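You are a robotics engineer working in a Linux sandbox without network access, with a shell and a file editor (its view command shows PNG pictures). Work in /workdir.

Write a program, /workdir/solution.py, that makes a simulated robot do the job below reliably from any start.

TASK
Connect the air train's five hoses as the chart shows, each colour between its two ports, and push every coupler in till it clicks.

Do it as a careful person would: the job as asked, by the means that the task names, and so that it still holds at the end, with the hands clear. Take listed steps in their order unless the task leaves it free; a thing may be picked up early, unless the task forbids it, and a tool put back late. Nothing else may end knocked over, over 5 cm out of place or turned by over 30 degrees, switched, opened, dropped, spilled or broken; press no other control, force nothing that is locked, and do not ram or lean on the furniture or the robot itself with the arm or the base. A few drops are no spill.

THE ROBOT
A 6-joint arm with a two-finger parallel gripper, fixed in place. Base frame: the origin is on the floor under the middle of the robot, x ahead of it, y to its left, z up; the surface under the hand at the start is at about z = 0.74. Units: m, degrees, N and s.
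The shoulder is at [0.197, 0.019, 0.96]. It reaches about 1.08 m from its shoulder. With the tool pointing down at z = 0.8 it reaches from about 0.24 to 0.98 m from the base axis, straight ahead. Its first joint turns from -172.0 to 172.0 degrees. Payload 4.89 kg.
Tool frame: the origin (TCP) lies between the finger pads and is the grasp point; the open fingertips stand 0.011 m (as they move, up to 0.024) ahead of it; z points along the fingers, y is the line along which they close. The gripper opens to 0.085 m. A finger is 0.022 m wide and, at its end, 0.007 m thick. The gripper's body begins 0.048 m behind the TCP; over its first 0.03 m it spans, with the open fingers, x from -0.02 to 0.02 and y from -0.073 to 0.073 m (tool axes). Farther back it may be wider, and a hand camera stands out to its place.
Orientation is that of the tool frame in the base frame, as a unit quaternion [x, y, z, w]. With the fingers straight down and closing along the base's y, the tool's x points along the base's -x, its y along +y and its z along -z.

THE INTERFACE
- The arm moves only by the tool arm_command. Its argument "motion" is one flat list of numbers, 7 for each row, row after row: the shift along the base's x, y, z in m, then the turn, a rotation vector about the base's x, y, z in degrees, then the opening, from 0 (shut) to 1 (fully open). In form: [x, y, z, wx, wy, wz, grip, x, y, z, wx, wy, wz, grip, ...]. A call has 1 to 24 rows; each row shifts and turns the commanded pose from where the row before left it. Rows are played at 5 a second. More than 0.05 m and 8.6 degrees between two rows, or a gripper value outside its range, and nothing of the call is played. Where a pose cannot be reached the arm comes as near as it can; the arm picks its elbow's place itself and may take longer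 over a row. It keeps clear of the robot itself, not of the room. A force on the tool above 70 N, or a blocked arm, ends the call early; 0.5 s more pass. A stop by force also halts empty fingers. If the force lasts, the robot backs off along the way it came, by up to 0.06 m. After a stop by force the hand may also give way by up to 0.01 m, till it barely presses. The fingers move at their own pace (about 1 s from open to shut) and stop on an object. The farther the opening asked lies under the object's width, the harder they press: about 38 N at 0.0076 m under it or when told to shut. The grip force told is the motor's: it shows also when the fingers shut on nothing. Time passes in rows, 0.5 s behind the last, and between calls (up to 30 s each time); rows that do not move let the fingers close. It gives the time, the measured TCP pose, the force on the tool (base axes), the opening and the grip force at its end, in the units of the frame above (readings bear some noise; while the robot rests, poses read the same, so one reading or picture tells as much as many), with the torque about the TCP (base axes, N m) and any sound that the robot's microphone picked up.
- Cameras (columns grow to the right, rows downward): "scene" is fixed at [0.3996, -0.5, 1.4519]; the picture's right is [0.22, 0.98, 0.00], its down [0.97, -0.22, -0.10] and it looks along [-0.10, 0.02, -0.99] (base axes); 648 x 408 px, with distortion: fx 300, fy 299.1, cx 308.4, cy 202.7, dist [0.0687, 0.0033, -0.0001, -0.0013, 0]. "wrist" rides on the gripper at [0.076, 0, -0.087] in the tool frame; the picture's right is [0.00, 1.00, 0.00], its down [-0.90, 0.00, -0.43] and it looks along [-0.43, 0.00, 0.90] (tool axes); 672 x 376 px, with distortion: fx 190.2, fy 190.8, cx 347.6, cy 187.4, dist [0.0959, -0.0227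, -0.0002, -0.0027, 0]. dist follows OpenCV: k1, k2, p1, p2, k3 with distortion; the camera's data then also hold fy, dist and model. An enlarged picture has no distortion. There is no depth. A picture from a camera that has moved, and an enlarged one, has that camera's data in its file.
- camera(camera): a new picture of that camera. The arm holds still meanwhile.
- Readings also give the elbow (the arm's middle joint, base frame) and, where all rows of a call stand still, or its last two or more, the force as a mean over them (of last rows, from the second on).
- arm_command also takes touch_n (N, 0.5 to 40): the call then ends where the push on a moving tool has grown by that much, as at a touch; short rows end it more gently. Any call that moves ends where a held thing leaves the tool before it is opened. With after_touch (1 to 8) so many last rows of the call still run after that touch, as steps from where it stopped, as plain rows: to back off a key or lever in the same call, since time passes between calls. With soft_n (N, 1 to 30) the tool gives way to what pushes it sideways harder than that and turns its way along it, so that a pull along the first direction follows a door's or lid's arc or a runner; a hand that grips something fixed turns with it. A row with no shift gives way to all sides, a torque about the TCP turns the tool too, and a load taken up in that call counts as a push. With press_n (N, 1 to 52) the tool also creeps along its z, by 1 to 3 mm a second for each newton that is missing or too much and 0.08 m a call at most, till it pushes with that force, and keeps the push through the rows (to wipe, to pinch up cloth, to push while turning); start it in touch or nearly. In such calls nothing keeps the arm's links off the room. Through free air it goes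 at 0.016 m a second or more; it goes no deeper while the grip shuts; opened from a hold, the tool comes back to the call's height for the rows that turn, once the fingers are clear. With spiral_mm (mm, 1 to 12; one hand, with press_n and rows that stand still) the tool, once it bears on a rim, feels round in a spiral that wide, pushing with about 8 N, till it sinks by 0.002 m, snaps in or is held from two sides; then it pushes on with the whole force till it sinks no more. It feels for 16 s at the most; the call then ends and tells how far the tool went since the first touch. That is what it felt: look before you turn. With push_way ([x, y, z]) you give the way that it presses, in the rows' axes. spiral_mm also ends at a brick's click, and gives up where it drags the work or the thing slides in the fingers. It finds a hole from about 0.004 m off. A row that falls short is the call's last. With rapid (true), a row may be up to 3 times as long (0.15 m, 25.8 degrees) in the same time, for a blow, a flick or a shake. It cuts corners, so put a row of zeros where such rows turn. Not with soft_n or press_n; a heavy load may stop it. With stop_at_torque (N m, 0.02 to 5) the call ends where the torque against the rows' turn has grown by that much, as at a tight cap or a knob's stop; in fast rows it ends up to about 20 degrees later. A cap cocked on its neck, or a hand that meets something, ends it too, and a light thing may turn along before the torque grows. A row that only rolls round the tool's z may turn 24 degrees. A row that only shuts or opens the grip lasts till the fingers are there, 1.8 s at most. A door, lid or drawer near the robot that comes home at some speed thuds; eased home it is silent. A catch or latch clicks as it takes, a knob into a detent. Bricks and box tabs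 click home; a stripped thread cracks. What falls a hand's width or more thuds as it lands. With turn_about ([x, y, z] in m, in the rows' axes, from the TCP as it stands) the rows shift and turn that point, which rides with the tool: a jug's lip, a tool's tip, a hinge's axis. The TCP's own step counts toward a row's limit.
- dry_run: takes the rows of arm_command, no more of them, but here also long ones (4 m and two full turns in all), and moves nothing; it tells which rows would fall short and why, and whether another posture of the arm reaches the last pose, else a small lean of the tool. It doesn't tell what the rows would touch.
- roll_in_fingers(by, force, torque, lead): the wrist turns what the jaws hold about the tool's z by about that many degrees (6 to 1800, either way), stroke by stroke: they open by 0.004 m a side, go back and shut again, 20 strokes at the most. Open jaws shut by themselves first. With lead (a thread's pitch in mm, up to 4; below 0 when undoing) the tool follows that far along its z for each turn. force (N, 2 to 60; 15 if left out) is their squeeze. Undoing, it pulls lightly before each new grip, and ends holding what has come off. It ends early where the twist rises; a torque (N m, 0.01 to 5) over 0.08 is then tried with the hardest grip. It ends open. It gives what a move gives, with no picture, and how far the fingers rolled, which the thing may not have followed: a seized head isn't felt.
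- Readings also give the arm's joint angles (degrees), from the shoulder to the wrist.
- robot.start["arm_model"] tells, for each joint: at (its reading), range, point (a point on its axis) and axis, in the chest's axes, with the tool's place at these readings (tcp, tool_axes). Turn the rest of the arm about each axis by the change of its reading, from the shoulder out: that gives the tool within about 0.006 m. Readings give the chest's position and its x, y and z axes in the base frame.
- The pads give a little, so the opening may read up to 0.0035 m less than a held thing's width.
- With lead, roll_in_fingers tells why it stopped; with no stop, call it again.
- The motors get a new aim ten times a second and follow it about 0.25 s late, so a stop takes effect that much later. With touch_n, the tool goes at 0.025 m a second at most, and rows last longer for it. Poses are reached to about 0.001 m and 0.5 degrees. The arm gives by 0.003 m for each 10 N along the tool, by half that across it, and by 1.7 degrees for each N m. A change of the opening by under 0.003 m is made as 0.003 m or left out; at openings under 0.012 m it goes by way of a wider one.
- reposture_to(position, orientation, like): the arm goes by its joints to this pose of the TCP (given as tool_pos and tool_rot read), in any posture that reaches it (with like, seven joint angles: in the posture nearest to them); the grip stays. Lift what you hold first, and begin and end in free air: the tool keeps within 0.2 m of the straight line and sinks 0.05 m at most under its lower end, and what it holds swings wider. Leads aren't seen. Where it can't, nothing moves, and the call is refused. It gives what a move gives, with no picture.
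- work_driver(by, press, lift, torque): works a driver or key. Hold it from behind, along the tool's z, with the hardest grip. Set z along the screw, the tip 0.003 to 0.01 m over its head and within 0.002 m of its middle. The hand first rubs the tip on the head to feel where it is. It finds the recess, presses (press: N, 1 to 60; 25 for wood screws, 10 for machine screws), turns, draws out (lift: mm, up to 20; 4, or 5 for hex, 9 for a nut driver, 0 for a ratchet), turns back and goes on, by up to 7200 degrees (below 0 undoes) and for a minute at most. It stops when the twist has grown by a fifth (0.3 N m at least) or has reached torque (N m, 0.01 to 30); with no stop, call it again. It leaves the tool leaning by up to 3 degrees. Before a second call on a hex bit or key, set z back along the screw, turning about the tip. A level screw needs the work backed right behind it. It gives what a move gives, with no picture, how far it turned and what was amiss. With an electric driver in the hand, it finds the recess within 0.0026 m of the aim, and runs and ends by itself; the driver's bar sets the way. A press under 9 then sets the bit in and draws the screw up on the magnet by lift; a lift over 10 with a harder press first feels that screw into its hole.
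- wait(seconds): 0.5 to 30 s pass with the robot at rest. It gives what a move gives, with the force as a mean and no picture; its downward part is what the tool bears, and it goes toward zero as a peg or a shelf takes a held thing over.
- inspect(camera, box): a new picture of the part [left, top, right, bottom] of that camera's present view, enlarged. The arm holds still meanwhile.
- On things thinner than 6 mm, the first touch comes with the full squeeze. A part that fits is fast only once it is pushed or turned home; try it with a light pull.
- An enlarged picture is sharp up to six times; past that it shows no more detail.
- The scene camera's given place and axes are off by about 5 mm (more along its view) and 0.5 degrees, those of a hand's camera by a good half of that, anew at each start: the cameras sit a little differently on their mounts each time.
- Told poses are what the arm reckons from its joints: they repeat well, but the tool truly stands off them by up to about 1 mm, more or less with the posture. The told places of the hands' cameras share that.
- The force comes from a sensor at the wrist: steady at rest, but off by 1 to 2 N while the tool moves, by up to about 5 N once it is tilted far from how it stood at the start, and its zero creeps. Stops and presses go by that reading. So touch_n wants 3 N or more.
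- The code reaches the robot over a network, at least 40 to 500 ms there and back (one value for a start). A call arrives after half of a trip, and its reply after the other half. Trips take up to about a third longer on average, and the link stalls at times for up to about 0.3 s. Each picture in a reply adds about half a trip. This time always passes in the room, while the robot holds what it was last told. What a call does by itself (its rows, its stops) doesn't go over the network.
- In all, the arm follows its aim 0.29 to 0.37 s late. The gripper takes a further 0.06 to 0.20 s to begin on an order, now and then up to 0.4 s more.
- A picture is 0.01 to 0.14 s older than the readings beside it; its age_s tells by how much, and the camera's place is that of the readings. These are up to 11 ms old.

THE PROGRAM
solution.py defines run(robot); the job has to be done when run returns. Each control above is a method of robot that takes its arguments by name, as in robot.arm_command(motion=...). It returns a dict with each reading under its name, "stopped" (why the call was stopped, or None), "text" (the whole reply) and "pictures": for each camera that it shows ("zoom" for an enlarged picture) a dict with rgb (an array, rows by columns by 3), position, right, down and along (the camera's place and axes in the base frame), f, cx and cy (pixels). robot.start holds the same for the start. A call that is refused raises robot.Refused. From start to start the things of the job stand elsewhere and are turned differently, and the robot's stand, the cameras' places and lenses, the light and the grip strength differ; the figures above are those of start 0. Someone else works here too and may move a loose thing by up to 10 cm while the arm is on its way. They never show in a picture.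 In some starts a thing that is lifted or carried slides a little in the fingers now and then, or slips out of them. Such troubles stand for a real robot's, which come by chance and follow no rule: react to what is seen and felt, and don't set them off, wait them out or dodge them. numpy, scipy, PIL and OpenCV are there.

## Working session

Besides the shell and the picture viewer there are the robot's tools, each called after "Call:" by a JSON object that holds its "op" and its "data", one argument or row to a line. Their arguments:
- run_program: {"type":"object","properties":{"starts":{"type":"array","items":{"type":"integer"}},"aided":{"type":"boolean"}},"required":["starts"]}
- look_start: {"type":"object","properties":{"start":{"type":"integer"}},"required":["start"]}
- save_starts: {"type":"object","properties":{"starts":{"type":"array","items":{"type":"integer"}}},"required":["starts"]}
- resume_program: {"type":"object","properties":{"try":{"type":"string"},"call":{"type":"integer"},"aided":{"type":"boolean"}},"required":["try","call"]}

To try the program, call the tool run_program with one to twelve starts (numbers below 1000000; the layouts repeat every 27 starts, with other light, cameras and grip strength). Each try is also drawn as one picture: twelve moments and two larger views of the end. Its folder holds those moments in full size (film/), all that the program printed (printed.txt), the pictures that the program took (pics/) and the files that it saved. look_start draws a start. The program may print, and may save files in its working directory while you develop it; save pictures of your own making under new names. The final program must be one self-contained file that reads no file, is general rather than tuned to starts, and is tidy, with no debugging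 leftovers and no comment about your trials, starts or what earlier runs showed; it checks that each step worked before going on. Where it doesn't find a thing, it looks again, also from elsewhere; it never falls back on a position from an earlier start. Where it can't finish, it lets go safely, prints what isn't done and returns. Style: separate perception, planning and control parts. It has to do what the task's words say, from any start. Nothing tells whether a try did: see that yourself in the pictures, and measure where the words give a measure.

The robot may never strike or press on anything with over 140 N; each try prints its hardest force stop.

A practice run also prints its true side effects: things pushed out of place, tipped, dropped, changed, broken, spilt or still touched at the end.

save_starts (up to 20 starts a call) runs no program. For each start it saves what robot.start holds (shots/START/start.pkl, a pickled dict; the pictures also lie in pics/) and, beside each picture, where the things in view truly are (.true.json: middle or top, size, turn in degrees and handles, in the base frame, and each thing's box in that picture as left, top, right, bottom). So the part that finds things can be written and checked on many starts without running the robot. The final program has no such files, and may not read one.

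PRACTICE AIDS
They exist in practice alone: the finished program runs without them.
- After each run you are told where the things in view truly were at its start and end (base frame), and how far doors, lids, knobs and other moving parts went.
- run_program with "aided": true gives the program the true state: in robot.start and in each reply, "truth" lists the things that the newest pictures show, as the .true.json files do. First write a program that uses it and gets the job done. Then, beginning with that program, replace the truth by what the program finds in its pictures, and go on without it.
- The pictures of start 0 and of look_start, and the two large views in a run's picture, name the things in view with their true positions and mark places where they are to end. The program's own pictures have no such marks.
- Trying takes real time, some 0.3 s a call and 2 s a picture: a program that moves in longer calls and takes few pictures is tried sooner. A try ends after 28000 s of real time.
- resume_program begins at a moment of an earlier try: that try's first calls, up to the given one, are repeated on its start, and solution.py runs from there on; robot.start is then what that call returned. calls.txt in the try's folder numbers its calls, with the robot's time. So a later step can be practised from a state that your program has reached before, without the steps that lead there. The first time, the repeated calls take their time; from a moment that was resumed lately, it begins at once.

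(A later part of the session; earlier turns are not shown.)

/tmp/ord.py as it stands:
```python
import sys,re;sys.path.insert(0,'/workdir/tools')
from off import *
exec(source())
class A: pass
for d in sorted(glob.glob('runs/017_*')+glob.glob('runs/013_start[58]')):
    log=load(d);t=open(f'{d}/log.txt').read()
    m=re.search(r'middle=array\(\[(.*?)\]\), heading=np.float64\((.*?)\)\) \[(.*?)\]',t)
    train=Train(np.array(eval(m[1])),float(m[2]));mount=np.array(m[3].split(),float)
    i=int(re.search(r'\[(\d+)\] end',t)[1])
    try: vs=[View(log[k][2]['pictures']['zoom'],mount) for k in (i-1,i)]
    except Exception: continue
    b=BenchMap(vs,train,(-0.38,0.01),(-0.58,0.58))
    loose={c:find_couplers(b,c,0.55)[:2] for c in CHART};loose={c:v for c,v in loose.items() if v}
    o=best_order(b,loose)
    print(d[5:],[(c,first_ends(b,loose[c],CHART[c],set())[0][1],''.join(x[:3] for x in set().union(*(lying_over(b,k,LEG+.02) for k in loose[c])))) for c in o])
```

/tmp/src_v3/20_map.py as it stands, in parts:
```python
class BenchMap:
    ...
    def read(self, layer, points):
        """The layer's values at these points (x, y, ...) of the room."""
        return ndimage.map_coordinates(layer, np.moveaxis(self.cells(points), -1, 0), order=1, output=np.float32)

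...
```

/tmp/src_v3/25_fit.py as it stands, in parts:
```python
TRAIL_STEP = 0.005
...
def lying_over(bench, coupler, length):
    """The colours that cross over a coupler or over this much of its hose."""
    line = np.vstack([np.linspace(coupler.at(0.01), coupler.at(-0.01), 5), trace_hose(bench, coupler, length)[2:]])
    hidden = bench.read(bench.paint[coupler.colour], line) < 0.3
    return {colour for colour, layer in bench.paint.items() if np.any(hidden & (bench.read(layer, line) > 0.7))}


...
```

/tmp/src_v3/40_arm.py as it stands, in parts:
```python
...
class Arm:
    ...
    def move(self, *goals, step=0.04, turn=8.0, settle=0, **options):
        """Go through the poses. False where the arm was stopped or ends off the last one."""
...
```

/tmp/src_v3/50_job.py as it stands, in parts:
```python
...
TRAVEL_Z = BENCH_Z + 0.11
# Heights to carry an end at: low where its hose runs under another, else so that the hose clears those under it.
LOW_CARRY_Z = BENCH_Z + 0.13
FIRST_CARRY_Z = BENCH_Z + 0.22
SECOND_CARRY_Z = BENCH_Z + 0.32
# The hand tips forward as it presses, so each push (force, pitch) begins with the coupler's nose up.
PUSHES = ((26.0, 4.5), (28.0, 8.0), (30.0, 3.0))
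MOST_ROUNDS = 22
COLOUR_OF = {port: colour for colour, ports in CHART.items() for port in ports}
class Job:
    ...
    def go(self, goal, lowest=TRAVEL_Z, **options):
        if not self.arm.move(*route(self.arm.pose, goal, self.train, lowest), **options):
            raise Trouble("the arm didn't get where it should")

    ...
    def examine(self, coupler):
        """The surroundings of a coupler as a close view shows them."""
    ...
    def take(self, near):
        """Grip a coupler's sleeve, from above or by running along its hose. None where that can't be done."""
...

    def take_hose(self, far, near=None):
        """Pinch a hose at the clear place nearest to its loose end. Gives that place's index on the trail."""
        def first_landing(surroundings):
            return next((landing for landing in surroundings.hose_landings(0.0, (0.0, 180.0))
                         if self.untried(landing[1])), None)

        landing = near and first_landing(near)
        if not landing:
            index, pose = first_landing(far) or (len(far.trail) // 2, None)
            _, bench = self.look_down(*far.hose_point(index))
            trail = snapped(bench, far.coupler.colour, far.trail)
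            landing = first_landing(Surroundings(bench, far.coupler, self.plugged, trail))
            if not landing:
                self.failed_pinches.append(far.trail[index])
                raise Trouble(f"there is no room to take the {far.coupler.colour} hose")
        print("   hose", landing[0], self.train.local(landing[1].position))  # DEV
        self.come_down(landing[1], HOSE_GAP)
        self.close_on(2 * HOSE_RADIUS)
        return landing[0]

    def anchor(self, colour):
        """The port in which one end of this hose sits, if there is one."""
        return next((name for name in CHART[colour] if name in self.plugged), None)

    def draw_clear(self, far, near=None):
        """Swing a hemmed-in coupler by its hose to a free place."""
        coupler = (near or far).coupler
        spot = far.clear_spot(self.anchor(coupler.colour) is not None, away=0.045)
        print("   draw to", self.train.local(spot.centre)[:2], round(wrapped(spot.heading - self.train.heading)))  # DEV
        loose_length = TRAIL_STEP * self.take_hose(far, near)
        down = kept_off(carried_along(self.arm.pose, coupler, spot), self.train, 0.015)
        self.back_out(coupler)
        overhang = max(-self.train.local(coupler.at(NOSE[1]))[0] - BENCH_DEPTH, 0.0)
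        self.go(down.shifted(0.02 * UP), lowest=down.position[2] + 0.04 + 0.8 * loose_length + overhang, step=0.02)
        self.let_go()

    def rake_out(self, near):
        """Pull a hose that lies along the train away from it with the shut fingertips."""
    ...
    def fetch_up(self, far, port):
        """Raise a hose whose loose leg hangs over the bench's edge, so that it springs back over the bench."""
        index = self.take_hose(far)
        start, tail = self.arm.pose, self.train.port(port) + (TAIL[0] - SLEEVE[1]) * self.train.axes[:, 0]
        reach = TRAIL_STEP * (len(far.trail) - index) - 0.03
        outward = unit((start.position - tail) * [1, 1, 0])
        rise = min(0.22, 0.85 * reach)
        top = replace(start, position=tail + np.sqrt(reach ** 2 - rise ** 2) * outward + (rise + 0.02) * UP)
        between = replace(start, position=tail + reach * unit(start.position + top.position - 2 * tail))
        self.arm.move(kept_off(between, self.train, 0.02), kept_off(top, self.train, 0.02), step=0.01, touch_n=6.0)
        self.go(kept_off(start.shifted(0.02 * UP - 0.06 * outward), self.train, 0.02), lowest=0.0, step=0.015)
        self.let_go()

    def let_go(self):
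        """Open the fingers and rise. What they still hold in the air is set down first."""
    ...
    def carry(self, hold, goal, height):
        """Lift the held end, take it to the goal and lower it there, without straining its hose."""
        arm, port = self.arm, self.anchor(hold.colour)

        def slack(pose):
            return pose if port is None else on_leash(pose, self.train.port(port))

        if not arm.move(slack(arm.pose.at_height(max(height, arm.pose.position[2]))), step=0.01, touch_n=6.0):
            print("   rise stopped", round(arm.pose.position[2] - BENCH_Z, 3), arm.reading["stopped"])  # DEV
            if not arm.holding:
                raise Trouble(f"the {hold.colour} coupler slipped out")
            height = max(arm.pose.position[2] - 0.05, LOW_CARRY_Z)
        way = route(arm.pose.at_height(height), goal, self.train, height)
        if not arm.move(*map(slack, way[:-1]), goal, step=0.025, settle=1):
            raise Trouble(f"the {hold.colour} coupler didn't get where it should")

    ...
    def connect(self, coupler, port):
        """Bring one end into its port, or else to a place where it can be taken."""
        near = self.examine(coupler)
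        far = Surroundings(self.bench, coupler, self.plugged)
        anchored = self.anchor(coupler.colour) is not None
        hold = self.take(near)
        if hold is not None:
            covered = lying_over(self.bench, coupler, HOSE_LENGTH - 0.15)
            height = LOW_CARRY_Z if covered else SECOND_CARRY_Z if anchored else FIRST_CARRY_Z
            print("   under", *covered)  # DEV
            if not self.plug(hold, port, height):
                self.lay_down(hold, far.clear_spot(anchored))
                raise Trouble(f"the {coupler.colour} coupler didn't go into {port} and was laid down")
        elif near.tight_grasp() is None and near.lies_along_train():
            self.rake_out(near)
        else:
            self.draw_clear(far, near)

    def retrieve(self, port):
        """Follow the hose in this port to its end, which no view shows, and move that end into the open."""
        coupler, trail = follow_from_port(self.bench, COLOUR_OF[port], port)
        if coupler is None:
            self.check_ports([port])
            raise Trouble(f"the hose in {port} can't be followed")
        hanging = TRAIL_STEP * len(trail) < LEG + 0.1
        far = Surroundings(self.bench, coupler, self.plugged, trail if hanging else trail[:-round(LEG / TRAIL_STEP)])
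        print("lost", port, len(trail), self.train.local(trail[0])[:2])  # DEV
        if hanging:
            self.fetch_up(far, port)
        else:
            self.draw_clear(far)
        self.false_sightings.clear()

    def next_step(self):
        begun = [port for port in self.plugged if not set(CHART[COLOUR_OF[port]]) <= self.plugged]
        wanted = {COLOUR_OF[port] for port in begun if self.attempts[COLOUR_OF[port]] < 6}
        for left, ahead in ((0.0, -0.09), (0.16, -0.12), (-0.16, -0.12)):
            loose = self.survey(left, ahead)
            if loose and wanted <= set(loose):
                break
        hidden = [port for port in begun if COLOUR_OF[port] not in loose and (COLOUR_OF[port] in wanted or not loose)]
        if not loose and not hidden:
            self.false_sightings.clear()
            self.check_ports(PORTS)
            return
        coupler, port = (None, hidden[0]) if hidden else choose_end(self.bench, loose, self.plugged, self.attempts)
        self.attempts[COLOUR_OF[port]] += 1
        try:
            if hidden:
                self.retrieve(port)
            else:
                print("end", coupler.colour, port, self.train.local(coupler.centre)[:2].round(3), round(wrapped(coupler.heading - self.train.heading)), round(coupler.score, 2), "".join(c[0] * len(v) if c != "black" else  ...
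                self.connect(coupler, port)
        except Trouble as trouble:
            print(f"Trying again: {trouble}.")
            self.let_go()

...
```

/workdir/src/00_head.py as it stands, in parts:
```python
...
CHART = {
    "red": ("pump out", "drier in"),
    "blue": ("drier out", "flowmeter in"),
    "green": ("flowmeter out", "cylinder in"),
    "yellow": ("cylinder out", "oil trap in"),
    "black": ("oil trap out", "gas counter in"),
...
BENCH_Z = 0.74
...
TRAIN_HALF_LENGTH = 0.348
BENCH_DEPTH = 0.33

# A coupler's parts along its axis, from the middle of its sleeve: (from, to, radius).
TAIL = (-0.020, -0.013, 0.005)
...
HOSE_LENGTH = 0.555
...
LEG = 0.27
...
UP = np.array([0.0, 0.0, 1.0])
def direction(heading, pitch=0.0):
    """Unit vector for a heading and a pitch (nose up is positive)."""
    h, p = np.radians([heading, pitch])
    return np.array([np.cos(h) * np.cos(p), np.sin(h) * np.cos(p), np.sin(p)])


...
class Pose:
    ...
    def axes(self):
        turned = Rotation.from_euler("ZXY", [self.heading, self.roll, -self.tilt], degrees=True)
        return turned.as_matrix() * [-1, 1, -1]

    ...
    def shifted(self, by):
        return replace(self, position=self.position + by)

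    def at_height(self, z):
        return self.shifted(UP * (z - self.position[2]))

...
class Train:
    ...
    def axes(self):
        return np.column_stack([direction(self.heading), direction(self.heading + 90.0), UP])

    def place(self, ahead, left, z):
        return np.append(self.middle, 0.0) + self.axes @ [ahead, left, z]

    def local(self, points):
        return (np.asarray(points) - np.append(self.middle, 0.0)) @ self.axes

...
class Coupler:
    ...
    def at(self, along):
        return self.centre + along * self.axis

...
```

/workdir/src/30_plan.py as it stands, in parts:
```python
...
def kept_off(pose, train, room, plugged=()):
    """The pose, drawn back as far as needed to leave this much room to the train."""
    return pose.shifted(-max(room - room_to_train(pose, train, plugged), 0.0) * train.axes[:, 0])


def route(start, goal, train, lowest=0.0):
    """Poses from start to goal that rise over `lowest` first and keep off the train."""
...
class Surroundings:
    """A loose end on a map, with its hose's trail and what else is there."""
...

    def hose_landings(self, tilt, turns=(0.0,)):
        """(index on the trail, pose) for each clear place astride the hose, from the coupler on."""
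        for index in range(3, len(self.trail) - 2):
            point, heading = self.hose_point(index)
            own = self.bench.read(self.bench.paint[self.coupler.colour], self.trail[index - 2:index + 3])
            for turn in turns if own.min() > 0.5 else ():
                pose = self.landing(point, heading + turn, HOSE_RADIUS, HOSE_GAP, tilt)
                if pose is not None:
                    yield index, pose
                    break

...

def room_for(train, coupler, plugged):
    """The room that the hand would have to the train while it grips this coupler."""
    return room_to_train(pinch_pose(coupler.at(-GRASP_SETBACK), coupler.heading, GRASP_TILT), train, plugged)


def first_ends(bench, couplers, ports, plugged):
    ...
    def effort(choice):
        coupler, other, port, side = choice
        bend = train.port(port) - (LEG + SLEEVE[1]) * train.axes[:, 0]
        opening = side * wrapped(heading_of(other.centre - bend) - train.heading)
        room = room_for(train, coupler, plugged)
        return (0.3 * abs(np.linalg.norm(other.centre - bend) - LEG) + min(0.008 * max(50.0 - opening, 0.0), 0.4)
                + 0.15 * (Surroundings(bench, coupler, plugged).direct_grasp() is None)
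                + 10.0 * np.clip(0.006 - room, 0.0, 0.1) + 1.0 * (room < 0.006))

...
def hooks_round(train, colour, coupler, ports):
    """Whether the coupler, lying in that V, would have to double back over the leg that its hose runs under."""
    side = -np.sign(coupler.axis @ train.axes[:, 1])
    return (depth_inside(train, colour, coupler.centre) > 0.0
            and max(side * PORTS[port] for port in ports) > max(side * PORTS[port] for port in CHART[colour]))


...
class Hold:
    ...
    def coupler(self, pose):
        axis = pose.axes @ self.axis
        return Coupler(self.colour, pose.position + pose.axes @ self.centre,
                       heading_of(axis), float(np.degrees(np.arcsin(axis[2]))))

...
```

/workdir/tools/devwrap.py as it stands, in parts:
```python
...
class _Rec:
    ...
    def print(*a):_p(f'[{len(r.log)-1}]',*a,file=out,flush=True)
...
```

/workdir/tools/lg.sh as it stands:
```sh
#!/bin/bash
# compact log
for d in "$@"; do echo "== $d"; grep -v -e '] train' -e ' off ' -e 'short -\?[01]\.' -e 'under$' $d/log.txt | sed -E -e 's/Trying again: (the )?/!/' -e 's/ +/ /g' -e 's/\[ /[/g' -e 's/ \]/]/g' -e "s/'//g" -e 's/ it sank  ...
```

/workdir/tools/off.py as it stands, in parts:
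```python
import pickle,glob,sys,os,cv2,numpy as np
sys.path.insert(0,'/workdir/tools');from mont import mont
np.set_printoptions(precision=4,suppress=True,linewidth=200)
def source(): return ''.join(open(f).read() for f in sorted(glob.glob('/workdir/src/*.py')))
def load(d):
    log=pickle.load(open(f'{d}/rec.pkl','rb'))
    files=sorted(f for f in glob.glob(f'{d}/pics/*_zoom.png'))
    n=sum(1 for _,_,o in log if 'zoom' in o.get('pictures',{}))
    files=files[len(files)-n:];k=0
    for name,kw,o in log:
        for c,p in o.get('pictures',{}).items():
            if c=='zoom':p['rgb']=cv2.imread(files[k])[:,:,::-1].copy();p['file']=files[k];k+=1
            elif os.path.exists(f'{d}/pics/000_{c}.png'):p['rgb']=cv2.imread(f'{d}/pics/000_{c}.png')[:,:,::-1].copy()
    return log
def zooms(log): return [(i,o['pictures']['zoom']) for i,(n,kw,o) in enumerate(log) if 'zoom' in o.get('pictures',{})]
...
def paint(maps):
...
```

```bash
cd /workdir && python3 - <<'E'
p='src/30_plan.py';s=open(p).read()
s=s.replace('''        return (0.3 * abs(np.linalg.norm(other.centre - bend) - LEG) + min(0.008 * max(50.0 - opening, 0.0), 0.4)
''','''        return (0.3 * abs(np.linalg.norm(other.centre - bend) - LEG) + 0.25 * np.linalg.norm(coupler.at(-LEG) - bend)
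                + min(0.008 * max(50.0 - opening, 0.0), 0.4)
''')
s=s.replace('''    def hose_landings(self, tilt, turns=(0.0,)):
        """(index on the trail, pose) for each clear place astride the hose, from the coupler on."""
        for index in range(3, len(self.trail) - 2):
''','''    def hose_landings(self, tilt, turns=(0.0,), step=1):
        """(index on the trail, pose) for each clear place astride the hose, from the coupler on or back to it."""
        for index in range(3, len(self.trail) - 2)[::step]:
''')
s=s.replace('''def room_for(train''','''def towed(pose, coupler, train):
    """Where a hand on a hose has to go to draw it lengthwise out from among the others."""
    ahead, left, z = train.local(pose.position)
    side = -np.sign(coupler.axis @ train.axes[:, 1])
    left = np.clip(left + side * 0.18, -BENCH_HALF_WIDTH + 0.08, BENCH_HALF_WIDTH - 0.08)
    return replace(pose, position=train.place(np.clip(ahead, -0.22, -0.15), left, z))


def room_for(train''')
open(p,'w').write(s)
p='src/00_head.py';s=open(p).read()
s=s.replace('BENCH_DEPTH = 0.33\n','BENCH_DEPTH = 0.33\nBENCH_HALF_WIDTH = 0.58\n')
open(p,'w').write(s)

p='src/50_job.py';s=open(p).read()
s=s.replace('''# Heights to carry an end at: low where its hose runs under another, else so that the hose clears those under it.
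LOW_CARRY_Z = BENCH_Z + 0.13
FIRST_CARRY_Z = BENCH_Z + 0.22
SECOND_CARRY_Z = BENCH_Z + 0.32
''','''# Heights to carry an end at: low where its hose runs under another, else so that its bend clears the others.
LOW_CARRY_Z = BENCH_Z + 0.13
HIGH_CARRY_Z = BENCH_Z + 0.32
# The hand's height at which the bend lands, and how far the hand then goes on so that the bend doesn't slide.
LANDING_Z = BENCH_Z + 0.19
LANDING_RUN = 0.06
''')
s=s.replace('MOST_ROUNDS = 22','MOST_ROUNDS = 28')
s=s.replace('''        way = route(arm.pose.at_height(height), goal, self.train, height)
        if not arm.move(*map(slack, way[:-1]), goal, step=0.025, settle=1):
''','''        landing = goal.shifted(-LANDING_RUN * direction(goal.heading)).at_height(LANDING_Z)
        way = route(arm.pose.at_height(height), landing if height > LANDING_Z else goal, self.train, height)
        if not arm.move(*map(slack, way), goal, step=0.025, settle=1):
''')
s=s.replace('''            height = LOW_CARRY_Z if covered else SECOND_CARRY_Z if anchored else FIRST_CARRY_Z
''','''            height = LOW_CARRY_Z if covered else HIGH_CARRY_Z
''')
s=s.replace('''    def take_hose(self, far, near=None):
        """Pinch a hose at the clear place nearest to its loose end. Gives that place's index on the trail."""
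        def first_landing(surroundings):
            return next((landing for landing in surroundings.hose_landings(0.0, (0.0, 180.0))
''','''    def take_hose(self, far, near=None, step=1):
        """Pinch a hose at the first clear place on its trail, or the last. Gives that place's index."""
        def first_landing(surroundings):
            return next((landing for landing in surroundings.hose_landings(0.0, (0.0, 180.0), step)
''')
s=s.replace('''        self.go(down.shifted(0.02 * UP), lowest=down.position[2] + 0.04 + 0.8 * loose_length + overhang, step=0.02)
        self.let_go()
''','''        self.arm.move(*route(self.arm.pose, down.shifted(0.02 * UP), self.train,
                             down.position[2] + 0.04 + 0.8 * loose_length + overhang), step=0.02, touch_n=5.0)
        self.let_go()

    def tow_out(self, far):
        """Draw a loose hose by its bend out from under the connected ones."""
        self.take_hose(far, step=-1)
        goal = kept_off(towed(self.arm.pose, far.coupler, self.train), self.train, 0.02).shifted(0.01 * UP)
        print("   tow", self.train.local(goal.position))  # DEV
        self.arm.move(self.arm.pose.shifted(0.01 * UP), goal, step=0.02, touch_n=5.0)
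        self.let_go()
''')
s=s.replace('''        self.go(kept_off(start.shifted(0.02 * UP - 0.06 * outward), self.train, 0.02), lowest=0.0, step=0.015)
        self.let_go()
''','''        self.go(kept_off(start.shifted(0.02 * UP - 0.06 * outward), self.train, 0.02), lowest=0.0, step=0.015)
        self.let_go()
        self.arm.move(self.arm.pose.at_height(HIGH_CARRY_Z), touch_n=6.0)
''')
s=s.replace('''        near = self.examine(coupler)
        far = Surroundings(self.bench, coupler, self.plugged)
        anchored = self.anchor(coupler.colour) is not None
        hold = self.take(near)
        if hold is not None:
            covered = lying_over(self.bench, coupler, HOSE_LENGTH - 0.15)
''','''        far = Surroundings(self.bench, coupler, self.plugged)
        anchored = self.anchor(coupler.colour) is not None
        covered = lying_over(self.bench, coupler, HOSE_LENGTH - 0.15)
        pinned = [colour for colour in covered if not anchored and set(CHART[colour]) <= self.plugged]
        attempt = self.attempts[coupler.colour]
        hooked = any(hooks_round(self.train, colour, coupler, CHART[coupler.colour]) for colour in pinned)
        if pinned and attempt % 4 == 3 or hooked and attempt == 1:
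            self.tow_out(far)
            return
        near = self.examine(coupler)
        hold = self.take(near)
        if hold is not None:
''')
s=s.replace('''            self.rake_out(near)
        else:
''','''            self.rake_out(near)
        elif pinned and attempt % 2:
            self.tow_out(far)
        else:
''')
s=s.replace('''        hanging = TRAIL_STEP * len(trail) < LEG + 0.1
        far = Surroundings(self.bench, coupler, self.plugged, trail if hanging else trail[:-round(LEG / TRAIL_STEP)])
''','''        short = TRAIL_STEP * len(trail) < LEG + 0.1
        hanging = short and self.train.local(trail[0])[0] < 0.03 - BENCH_DEPTH
        far = Surroundings(self.bench, coupler, self.plugged, trail if short else trail[:-round(LEG / TRAIL_STEP)])
''')
s=s.replace('''        self.attempts[COLOUR_OF[port]] += 1
        try:
''','''        self.attempts[COLOUR_OF[port]] += 1
        if self.attempts[COLOUR_OF[port]] % 4 == 1:
            self.failed_pinches.clear()
        try:
''')
open(p,'w').write(s)
E
tools/build.sh; python3 /tmp/ord.py | cut -c1-220
```

```text
013_start5 [('yellow', 'cylinder out', ''), ('red', 'drier in', ''), ('green', 'cylinder in', ''), ('black', 'gas counter in', ''), ('blue', 'drier out', '')]
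013_start8 [('yellow', 'oil trap in', ''), ('blue', 'drier out', ''), ('red', 'drier in', ''), ('green', 'cylinder in', 'red'), ('black', 'gas counter in', '')]
017_start0 [('yellow', 'oil trap in', ''), ('green', 'flowmeter out', ''), ('red', 'drier in', 'gre'), ('blue', 'drier out', ''), ('black', 'gas counter in', '')]
017_start1 [('black', 'gas counter in', ''), ('red', 'drier in', 'bla'), ('yellow', 'oil trap in', ''), ('green', 'cylinder in', 'bla'), ('blue', 'drier out', '')]
017_start12 [('yellow', 'oil trap in', ''), ('blue', 'drier out', ''), ('red', 'drier in', ''), ('green', 'cylinder in', 'red'), ('black', 'gas counter in', '')]
017_start14 [('yellow', 'oil trap in', ''), ('red', 'drier in', 'bla'), ('green', 'cylinder in', ''), ('black', 'oil trap out', 'redgre'), ('blue', 'drier out', '')]
017_start2 [('yellow', 'oil trap in', ''), ('blue', 'drier out', ''), ('green', 'cylinder in', ''), ('red', 'drier in', ''), ('black', 'gas counter in', '')]
017_start20 [('yellow', 'cylinder out', ''), ('green', 'flowmeter out', ''), ('red', 'drier in', 'grebla'), ('blue', 'flowmeter in', 'yel'), ('black', 'gas counter in', 'redgre')]
017_start21 [('black', 'gas counter in', ''), ('yellow', 'cylinder out', ''), ('green', 'cylinder in', ''), ('red', 'drier in', 'gre'), ('blue', 'flowmeter in', 'yel')]
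017_start3 [('yellow', 'cylinder out', ''), ('blue', 'flowmeter in', ''), ('red', 'drier in', ''), ('green', 'cylinder in', ''), ('black', 'gas counter in', '')]
017_start4 [('yellow', 'cylinder out', 'blu'), ('red', 'drier in', ''), ('green', 'cylinder in', 'red'), ('black', 'gas counter in', ''), ('blue', 'flowmeter in', 'yel')]
017_start9 [('yellow', 'cylinder out', ''), ('black', 'gas counter in', ''), ('red', 'drier in', ''), ('green', 'cylinder in', ''), ('blue', 'drier out', '')]
```

Call:
{"op": "run_program", "data": {
  "starts": [3,12,14,20,8,11],
  "aided": true
}}

```text
start 3: the program ran to its end; ended at 891 s after 381 calls; force stops 0; side effects: none; picture: runs/019_start3/film.png
truly, at the start (base frame, m): red hose middle [0.572, -0.315, 0.744]; red coupler middle [0.451, -0.403, 0.747], turned 140.0 degrees; red coupler middle [0.47, -0.441, 0.747], turned -88.0 degrees; blue hose middle [0.176, -0.38, 0.737]; blue coupler middle [0.325, -0.326, 0.748], turned 96.0 degrees; blue coupler middle [0.334, -0.367, 0.747], turned 102.0 degrees; green hose middle [0.744, -0.268, 0.744]; green coupler middle [0.604, -0.329, 0.747], turned 110.0 degrees; green coupler middle [0.618, -0.368, 0.747], turned -72.0 degrees; yellow hose middle [0.27, -0.423, 0.745]; yellow coupler middle [0.394, -0.326, 0.747], turned 123.0 degrees; yellow coupler middle [0.416, -0.361, 0.747], turned -64.0 degrees; black hose middle [0.505, -0.112, 0.744]; black coupler middle [0.383, -0.215, 0.747], turned 138.0 degrees; black coupler middle [0.414, -0.243, 0.747], turned -43.0 degrees
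truly, at the end (base frame, m): red hose middle [0.376, -0.469, 0.755]; red coupler middle [0.43, -0.594, 0.782], turned -128.0 degrees; red coupler middle [0.344, -0.629, 0.748], turned -35.0 degrees; blue hose middle [0.458, -0.404, 0.762]; blue coupler middle [0.682, -0.338, 0.782], turned 49.0 degrees; blue coupler middle [0.396, -0.627, 0.782], turned 45.0 degrees; green hose middle [0.421, -0.452, 0.764]; green coupler middle [0.345, -0.678, 0.782], turned -129.0 degrees; green coupler middle [0.65, -0.373, 0.782], turned -132.0 degrees; yellow hose middle [0.314, -0.508, 0.758]; yellow coupler middle [0.514, -0.509, 0.782], turned 53.0 degrees; yellow coupler middle [0.311, -0.712, 0.782], turned 148.0 degrees; black hose middle [0.588, -0.086, 0.716]; black coupler middle [0.748, -0.267, 0.781], turned 27.0 degrees
[381] Not done: red to pump out, black to oil trap out.
[381] cpu 61.1

start 12: the program ran to its end; ended at 1038 s after 626 calls; force stops 0; side effects: blue hose a on the floor; blue hose b on the floor; picture: runs/019_start12/film.png
truly, at the start (base frame, m): red hose middle [0.61, -0.237, 0.746]; red coupler middle [0.492, -0.309, 0.747], turned 103.0 degrees; red coupler middle [0.498, -0.351, 0.748], turned 37.0 degrees; blue hose middle [0.232, -0.347, 0.742]; blue coupler middle [0.363, -0.256, 0.747], turned 115.0 degrees; blue coupler middle [0.382, -0.294, 0.747], turned 117.0 degrees; green hose middle [0.603, -0.277, 0.744]; green coupler middle [0.521, -0.414, 0.747], turned 158.0 degrees; green coupler middle [0.56, -0.431, 0.747], turned -24.0 degrees; yellow hose middle [0.323, -0.537, 0.744]; yellow coupler middle [0.468, -0.47, 0.747], turned -75.0 degrees; yellow coupler middle [0.48, -0.51, 0.747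], turned 108.0 degrees; black hose middle [0.616, -0.002, 0.743]; black coupler middle [0.525, -0.132, 0.747], turned -28.0 degrees; black coupler middle [0.562, -0.151, 0.747], turned -27.0 degrees
truly, at the end (base frame, m): red hose middle [0.419, -0.402, 0.762]; red coupler middle [0.465, -0.558, 0.782], turned -108.0 degrees; red coupler middle [0.618, -0.406, 0.782], turned -116.0 degrees; blue coupler middle [0.08, -0.234, 0.008], turned -79.0 degrees; green hose middle [0.478, -0.414, 0.779]; green coupler middle [0.38, -0.642, 0.782], turned -5.0 degrees; green coupler middle [0.686, -0.338, 0.782], turned -138.0 degrees; yellow hose middle [0.374, -0.463, 0.763]; yellow coupler middle [0.55, -0.473, 0.782], turned 48.0 degrees; yellow coupler middle [0.346, -0.677, 0.782], turned -139.0 degrees; black hose middle [0.558, -0.295, 0.763]; black coupler middle [0.516, -0.507, 0.782], turned -133.0 degrees; black coupler middle [0.787, -0.236, 0.782], turned -135.0 degrees
[626] Not done: blue to flowmeter in, blue to drier out.
[626] cpu 67.1

start 14: the program ran to its end; ended at 985 s after 352 calls; force stops 0; side effects: none; picture: runs/019_start14/film.png
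truly, at the start (base frame, m): red hose middle [0.629, -0.25, 0.746]; red coupler middle [0.577, -0.401, 0.747], turned -12.0 degrees; red coupler middle [0.613, -0.407, 0.747], turned -7.0 degrees; blue hose middle [0.407, -0.418, 0.744]; blue coupler middle [0.442, -0.262, 0.747], turned -21.0 degrees; blue coupler middle [0.481, -0.277, 0.747], turned 160.0 degrees; green hose middle [0.863, -0.172, 0.745]; green coupler middle [0.757, -0.288, 0.748], turned 111.0 degrees; green coupler middle [0.768, -0.3, 0.747], turned -43.0 degrees; yellow hose middle [0.466, -0.596, 0.744]; yellow coupler middle [0.535, -0.456, 0.747], turned -53.0 degrees; yellow coupler middle [0.573, -0.475, 0.747], turned 157.0 degrees; black hose middle [0.716, -0.224, 0.745]; black coupler middle [0.558, -0.266, 0.748], turned -21.0 degrees; black coupler middle [0.591, -0.318, 0.753], turned -170.0 degrees
truly, at the end (base frame, m): red hose middle [0.511, -0.374, 0.757]; red coupler middle [0.536, -0.558, 0.782], turned 40.0 degrees; red coupler middle [0.688, -0.406, 0.782], turned 36.0 degrees; blue hose middle [0.59, -0.386, 0.777]; blue coupler middle [0.79, -0.304, 0.782], turned 46.0 degrees; blue coupler middle [0.501, -0.591, 0.782], turned 39.0 degrees; green hose middle [0.529, -0.417, 0.766]; green coupler middle [0.451, -0.643, 0.782], turned -131.0 degrees; green coupler middle [0.756, -0.338, 0.782], turned -133.0 degrees; yellow hose middle [0.425, -0.472, 0.759]; yellow coupler middle [0.62, -0.473, 0.782], turned 47.0 degrees; yellow coupler middle [0.417, -0.677, 0.782], turned 58.0 degrees; black hose middle [0.653, -0.306, 0.762]; black coupler middle [0.587, -0.507, 0.782], turned 43.0 degrees; black coupler middle [0.858, -0.236, 0.782], turned 0.0 degrees
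[352] All five hoses are connected and clicked home.
[352] cpu 39.8

start 20: the program ran to its end; ended at 1070 s after 495 calls; force stops 0; side effects: none; picture: runs/019_start20/film.png
truly, at the start (base frame, m): red hose middle [0.533, -0.367, 0.746]; red coupler middle [0.477, -0.519, 0.747], turned -13.0 degrees; red coupler middle [0.553, -0.527, 0.747], turned -1.0 degrees; blue hose middle [0.186, -0.622, 0.744]; blue coupler middle [0.269, -0.481, 0.747], turned -40.0 degrees; blue coupler middle [0.284, -0.505, 0.747], turned 155.0 degrees; green hose middle [0.574, -0.32, 0.748]; green coupler middle [0.457, -0.43, 0.747], turned 131.0 degrees; green coupler middle [0.515, -0.458, 0.748], turned 145.0 degrees; yellow hose middle [0.255, -0.545, 0.749]; yellow coupler middle [0.382, -0.466, 0.748], turned -15.0 degrees; yellow coupler middle [0.406, -0.49, 0.748], turned -86.0 degrees; black hose middle [0.589, -0.256, 0.747]; black coupler middle [0.427, -0.28, 0.747], turned 107.0 degrees; black coupler middle [0.449, -0.328, 0.748], turned -16.0 degrees
truly, at the end (base frame, m): red hose middle [0.4, -0.483, 0.761]; red coupler middle [0.429, -0.664, 0.782], turned 47.0 degrees; red coupler middle [0.582, -0.512, 0.782], turned -136.0 degrees; blue hose middle [0.455, -0.475, 0.77]; blue coupler middle [0.684, -0.41, 0.782], turned 44.0 degrees; blue coupler middle [0.396, -0.698, 0.782], turned -134.0 degrees; green hose middle [0.429, -0.53, 0.768]; green coupler middle [0.345, -0.749, 0.782], turned -140.0 degrees; green coupler middle [0.649, -0.444, 0.782], turned -135.0 degrees; yellow hose middle [0.326, -0.596, 0.764]; yellow coupler middle [0.514, -0.58, 0.782], turned -134.0 degrees; yellow coupler middle [0.311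, -0.783, 0.782], turned -135.0 degrees; black hose middle [0.574, -0.169, 0.711]; black coupler middle [0.503, -0.099, 0.492], turned 48.0 degrees; black coupler middle [0.751, -0.341, 0.781], turned 45.0 degrees
[495] Not done: black to oil trap out.
[495] cpu 55.8

start 8: the program ran to its end; ended at 1086 s after 455 calls; force stops 0; side effects: none; picture: runs/019_start8/film.png
truly, at the start (base frame, m): red hose middle [0.731, -0.402, 0.748]; red coupler middle [0.581, -0.452, 0.747], turned 140.0 degrees; red coupler middle [0.601, -0.488, 0.747], turned -99.0 degrees; blue hose middle [0.337, -0.454, 0.74]; blue coupler middle [0.488, -0.403, 0.747], turned 99.0 degrees; blue coupler middle [0.496, -0.444, 0.747], turned 101.0 degrees; green hose middle [0.775, -0.27, 0.744]; green coupler middle [0.705, -0.414, 0.747], turned 166.0 degrees; green coupler middle [0.745, -0.427, 0.747], turned -3.0 degrees; yellow hose middle [0.492, -0.693, 0.744]; yellow coupler middle [0.551, -0.546, 0.747], turned 168.0 degrees; yellow coupler middle [0.589, -0.565, 0.747], turned 156.0 degrees; black hose middle [0.739, -0.159, 0.744]; black coupler middle [0.607, -0.249, 0.747], turned 132.0 degrees; black coupler middle [0.635, -0.28, 0.747], turned -49.0 degrees
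truly, at the end (base frame, m): red hose middle [0.543, -0.479, 0.762]; red coupler middle [0.571, -0.664, 0.782], turned -131.0 degrees; red coupler middle [0.723, -0.511, 0.782], turned -135.0 degrees; blue hose middle [0.599, -0.475, 0.761]; blue coupler middle [0.825, -0.41, 0.782], turned 50.0 degrees; blue coupler middle [0.537, -0.698, 0.782], turned 44.0 degrees; green hose middle [0.564, -0.522, 0.763]; green coupler middle [0.486, -0.749, 0.782], turned -121.0 degrees; green coupler middle [0.791, -0.444, 0.782], turned -133.0 degrees; yellow hose middle [0.456, -0.582, 0.758]; yellow coupler middle [0.655, -0.58, 0.782], turned 126.0 degrees; yellow coupler middle [0.452, -0.783, 0.782], turned 47.0 degrees; black hose middle [0.672, -0.393, 0.765]; black coupler middle [0.622, -0.613, 0.782], turned 45.0 degrees; black coupler middle [0.893, -0.342, 0.782], turned -88.0 degrees
[455] All five hoses are connected and clicked home.
[455] cpu 47.4

start 11: the program ran to its end; ended at 723 s after 311 calls; force stops 0; side effects: none; picture: runs/019_start11/film.png
truly, at the start (base frame, m): red hose middle [0.712, -0.364, 0.744]; red coupler middle [0.553, -0.362, 0.747], turned -85.0 degrees; red coupler middle [0.558, -0.404, 0.747], turned 98.0 degrees; blue hose middle [0.236, -0.526, 0.743]; blue coupler middle [0.367, -0.434, 0.747], turned -64.0 degrees; blue coupler middle [0.386, -0.472, 0.747], turned 118.0 degrees; green hose middle [0.601, -0.344, 0.75]; green coupler middle [0.522, -0.479, 0.748], turned -9.0 degrees; green coupler middle [0.56, -0.496, 0.747], turned -24.0 degrees; yellow hose middle [0.212, -0.721, 0.744]; yellow coupler middle [0.353, -0.648, 0.747], turned -72.0 degrees; yellow coupler middle [0.367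, -0.687, 0.747], turned 111.0 degrees; black hose middle [0.611, -0.294, 0.744]; black coupler middle [0.458, -0.338, 0.747], turned 114.0 degrees; black coupler middle [0.475, -0.376, 0.747], turned -67.0 degrees
truly, at the end (base frame, m): red hose middle [0.399, -0.555, 0.76]; red coupler middle [0.43, -0.735, 0.782], turned -113.0 degrees; red coupler middle [0.582, -0.582, 0.782], turned -139.0 degrees; blue hose middle [0.459, -0.541, 0.761]; blue coupler middle [0.684, -0.481, 0.782], turned 49.0 degrees; blue coupler middle [0.396, -0.768, 0.782], turned 49.0 degrees; green hose middle [0.418, -0.592, 0.765]; green coupler middle [0.345, -0.82, 0.782], turned -62.0 degrees; green coupler middle [0.65, -0.515, 0.782], turned -129.0 degrees; yellow hose middle [0.314, -0.654, 0.757]; yellow coupler middle [0.514, -0.65, 0.782], turned 139.0 degrees; yellow coupler middle [0.311, -0.854, 0.782], turned -149.0 degrees; black hose middle [0.531, -0.463, 0.763]; black coupler middle [0.481, -0.684, 0.782], turned 148.0 degrees; black coupler middle [0.752, -0.413, 0.782], turned -131.0 degrees
[311] All five hoses are connected and clicked home.
[311] cpu 31.6
```

```bash
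cd /workdir; tools/lg.sh runs/019_start12 runs/019_start3 runs/019_start20 | cut -c1-260; python3 tools/seq.py runs/019_start12 /tmp/a.png 3 0 130;python3 tools/seq.py runs/019_start3 /tmp/b.png 3 0 330
```

```text
== runs/019_start12

[15] yellow oil trap in [-0.07 -0.09] 60 0.98 rrbbggyykk | direct 0.88 | !yellow coupler didnt get where it should.
[28] yellow cylinder out [-0.02 -0.07] 0 0.98 rrbbggyykk | direct 0.88 | h -2.4 15.1 0.92 | OK
[46] yellow oil trap in [-0.13 -0.15] 52 0.98 rrbbggykk | direct 0.87 | h -2.9 15.3 0.93 | OK
[62] blue drier out [-0.28 -0.02] 75 0.92 rrbbggkk | tight 0.8 | short 12.1 | spread 4.0 | short 13.5 | spread -2.5 | gap 0.0 | !fingers closed on the wrong thing.
[83] red drier in [-0.16 0.04] -128 0.95 rrggkk | direct 0.85 | h -1.4 9.8 0.72 | OK
[100] red pump out [-0.11 -0.04] 15 0.99 rggkk | tight 0.84 | short 5.1 | spread 1.9 | short 6.5 | spread 3.0 | short 3.3 | spread -2.9 | rise stopped 0.10 stopped in row 9: the force on the tool changed by as much as was asked; the commanded pose now lies on 
[140] yellow oil trap in [-0.03 -0.03] 37 0.98 rggykk | draw to [-0.17 0.07] 79 | hose 3 [-0.06 -0.05]
[154] yellow oil trap in [-0.17 0.07] 90 0.99 rggykk | direct 0.89 | under red | h -4.1 8.8 0.94 | OK
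[169] red pump out [-0.15 -0.00] 37 0.96 rggkk | direct 0.85 | under yellow | h -2.7 8.8 0.71 | OK
[184] green cylinder in [-0.07 -0.00] -68 0.97 ggkk | hose 46 [-0.16 0.22] | tow [-0.16 0.40 0.77]
[197] black gas counter in [-0.23 0.20] -75 0.91 ggkk | direct 0.86 | h -0.6 12.7 0.77 | OK
[214] black oil trap out [-0.26 0.12] -90 0.92 ggk | direct 0.85 | rise stopped 0.10 stopped in row 8: the held thing left the tool; the commanded pose is now the measured one | !black coupler slipped out.
[225] black oil trap out [-0.25 0.11] -90 0.91 ggk | direct 0.85 | h -0.4 12.9 0.77 | OK
[241] green cylinder in [-0.10 0.16] -83 0.92 gg | direct 0.83 | short 5.6 | spread -3.6 | under black | h -0.5 12.8 0.71 | OK
[268] lost cylinder in 111 [-0.02 0.02] | draw to [-0.08 0.10] 1 | hose 14 [-0.07 0.06]
[282] green flowmeter out [-0.00 0.21] 60 0.86 g | rake [-0.03 0.15]
[291] green flowmeter out [-0.08 0.23] 82 0.85 g | direct 0.8 | h -3.2 18.3 0.57 | OK | Not done: blue to flowmeter in, blue to drier out. | cpu 67.1
== runs/019_start3

[15] yellow cylinder out [-0.18 -0.00] 75 0.97 rrbbggyykk | direct 0.87 | h -4.5 14.6 0.92 | OK
[32] yellow oil trap in [-0.25 -0.06] 83 0.99 rrbbggykk | tight 0.86 | short 13.5 | spread 11.0 | short 5.2 | spread 1.7 | h 3.5 13.5 0.92 | !yellow coupler didnt go into oil trap in and was laid down.
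[62] yellow oil trap in [-0.19 -0.09] 68 0.99 rrbbggykk | direct 0.88 | h -3.2 12.1 0.91 | OK
[78] blue drier out [-0.22 -0.07] 45 0.94 rrbbggkk | direct 0.79 | h -0.8 10.3 0.72 | OK
[94] blue flowmeter in [-0.29 -0.00] 90 0.96 rrbggkk | direct 0.79 | h -2.5 12.8 0.7 | OK
[110] red drier in [-0.12 -0.00] -105 0.93 rrggkk | direct 0.83 | under blue | h 0.1 13.5 0.69 | OK
[125] red pump out [-0.05 -0.24] -82 0.9 rggkk | draw to [-0.11 -0.24] -100 | !there is no room to take the red hose.
[134] red pump out [-0.05 -0.24] -82 0.88 rggkk | draw to [-0.11 -0.24] -100 | !there is no room to take the red hose.
[143] red pump out [-0.05 -0.24] -82 0.89 rggkk | draw to [-0.11 -0.24] -100 | !there is no room to take the red hose.
[152] red pump out [-0.05 -0.24] -82 0.89 rggkk | draw to [-0.11 -0.24] -100 | !there is no room to take the red hose.
[161] red pump out [-0.05 -0.24] -82 0.88 rggkk | draw to [-0.11 -0.24] -100 | !there is no room to take the red hose.
[170] red pump out [-0.05 -0.24] -82 0.89 rggkk | draw to [-0.11 -0.24] -100 | !there is no room to take the red hose.
[180] red pump out [-0.05 -0.24] -82 0.9 rggkk | draw to [-0.11 -0.24] -100 | !there is no room to take the red hose.
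[189] red pump out [-0.05 -0.24] -82 0.87 rggkk | draw to [-0.11 -0.24] -100 | !there is no room to take the red hose.
[198] green cylinder in [-0.07 0.15] -112 0.88 rggkk | rake [-0.04 0.18] | short 23.1
[208] black gas counter in [-0.26 0.08] -90 0.95 rggkk | direct 0.85 | h -1.3 13.3 0.77 | OK
[225] black oil trap out [-0.04 0.32] 0 0.61 rggk | !no black coupler lies where one seemed to.
[238] lost gas counter in 63 [-0.32 0.33] | hose 14 [-0.26 0.31]
[256] black oil trap out [-0.04 0.32] 0 0.64 rggk | !no black coupler lies where one seemed to.
[269] lost gas counter in 65 [-0.32 0.37] | !there is no room to take the black hose.
[281] black oil trap out [-0.03 0.31] 0 0.55 rgk | draw to [-0.06 0.47] 39 | hose 3 [-0.06 0.30] | !black hose is caught.
[301] lost gas counter in 66 [-0.32 0.38] | !there is no room to take the black hose.
[310] green cylinder in [-0.07 0.15] -112 0.89 rgg | rake [-0.04 0.18]
[319] green cylinder in [-0.13 0.17] -127 0.92 rgg | direct 0.82 | under black | h -0.9 13.2 0.71 | OK
[336] green flowmeter out [-0.00 -0.00] 8 0.63 rgk | draw to [-0.06 0.04] 26 | hose 8 [-0.06 -0.01]
[350] green flowmeter out [-0.07 0.04] 30 0.9 rgk | direct 0.8 | under blue red | h -1. 13.1 0.72 | OK
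[365] black oil trap out [-0.17 -0.07] -112 0.65 rk | draw to [-0.27 0.00] -139 | !there is no room to take the black hose.
[374] black oil trap out [-0.13 -0.08] -60 0.62 rk | !no black coupler lies where one seemed to. | Not done: red to pump out, black to oil trap out. | cpu 61.1
== runs/019_start20

[15] yellow cylinder out [-0.15 -0.05] 60 0.99 rrbbggyykk | direct 0.88 | h -2.9 17.0 0.93 | OK
[32] yellow oil trap in [-0.12 -0.19] 75 0.97 rrbbggykk | direct 0.87 | h -2.7 14.3 0.91 | OK
[48] green flowmeter out [-0.09 0.05] -60 0.97 rrbbggkk | direct 0.85 | under black red | h -2.4 9.4 0.7 | OK
[63] green cylinder in [-0.17 0.03] -98 0.9 rrbbgkk | direct 0.82 | under black red | h -2.8 13.1 0.64 | OK
[78] black gas counter in [-0.15 -0.02] -98 0.83 rrbbkk | tight 0.82 | short 6.2 | spread 2.0 | short 5.9 | spread 0.7 | short 5.8 | spread -2.3 | short 2.4 | h -10.8 26.5 0.66 | push [] [5.2 1.1 -3.5] | h -15.7 18.7 0.76 | !black coupler didnt go into gas cou
[120] black gas counter in [-0.27 0.01] -90 0.92 rrbbkk | tight 0.88 | short 5.4 | spread 2.3 | short 2.9 | h -8.4 5.5 0.82 | OK
[148] lost gas counter in 62 [-0.32 0.31] | hose 12 [-0.26 0.30]
[173] lost gas counter in 63 [-0.32 0.32] | !there is no room to take the black hose.
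[188] black oil trap out [-0.04 0.33] 0 0.55 rrbbk | !no black coupler lies where one seemed to.
[201] lost gas counter in 63 [-0.32 0.32] | !there is no room to take the black hose.
[216] lost gas counter in 63 [-0.32 0.32] | !there is no room to take the black hose.
[231] lost gas counter in 63 [-0.32 0.32] | !there is no room to take the black hose.
[241] red drier in [-0.03 -0.08] -23 0.96 rrbb | hose 46 [-0.26 0.00] | tow [-0.22 0.18 0.77]
[254] red drier in [-0.13 -0.04] -68 0.93 rrbb | tight 0.83 | h -2.1 16.9 0.59 | OK
[271] red pump out [-0.14 -0.01] 37 0.57 rbb | !no red coupler lies where one seemed to.
[278] red pump out [-0.12 0.00] 37 0.61 rbb | tight 0.68 | short 11.9 | spread 1.6 | short 14.6 | spread 6.5 | short 14.9 | spread 7.5 | short 14.8 | spread 9.0 | short 13.5 | spread 11.1 | !fingers came down on something.
[310] red pump out [-0.13 0.02] 45 0.96 rbb | tight 0.83 | h -0.8 13.4 0.65 | OK
[326] blue drier out [-0.22 -0.15] 105 0.91 bb | tight 0.85 | under yellow | h -1. 13.3 0.65 | OK
[341] blue flowmeter in [-0.25 -0.10] 90 0.92 b | direct 0.79 | h -0.7 12.9 0.67 | OK
[364] lost gas counter in 63 [-0.32 0.32] | !there is no room to take the black hose.
[379] lost gas counter in 63 [-0.32 0.32] | !there is no room to take the black hose.
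[394] lost gas counter in 63 [-0.32 0.32] | !there is no room to take the black hose.
[410] lost gas counter in 63 [-0.32 0.32] | !there is no room to take the black hose.
[426] lost gas counter in 63 [-0.32 0.32] | !there is no room to take the black hose.
[441] lost gas counter in 63 [-0.32 0.32] | !there is no room to take the black hose.
[456] lost gas counter in 63 [-0.32 0.32] | !there is no room to take the black hose.
[471] lost gas counter in 63 [-0.32 0.32] | !there is no room to take the black hose.
[486] lost gas counter in 63 [-0.32 0.32] | !there is no room to take the black hose. | Not done: black to oil trap out. | cpu 55.8
```

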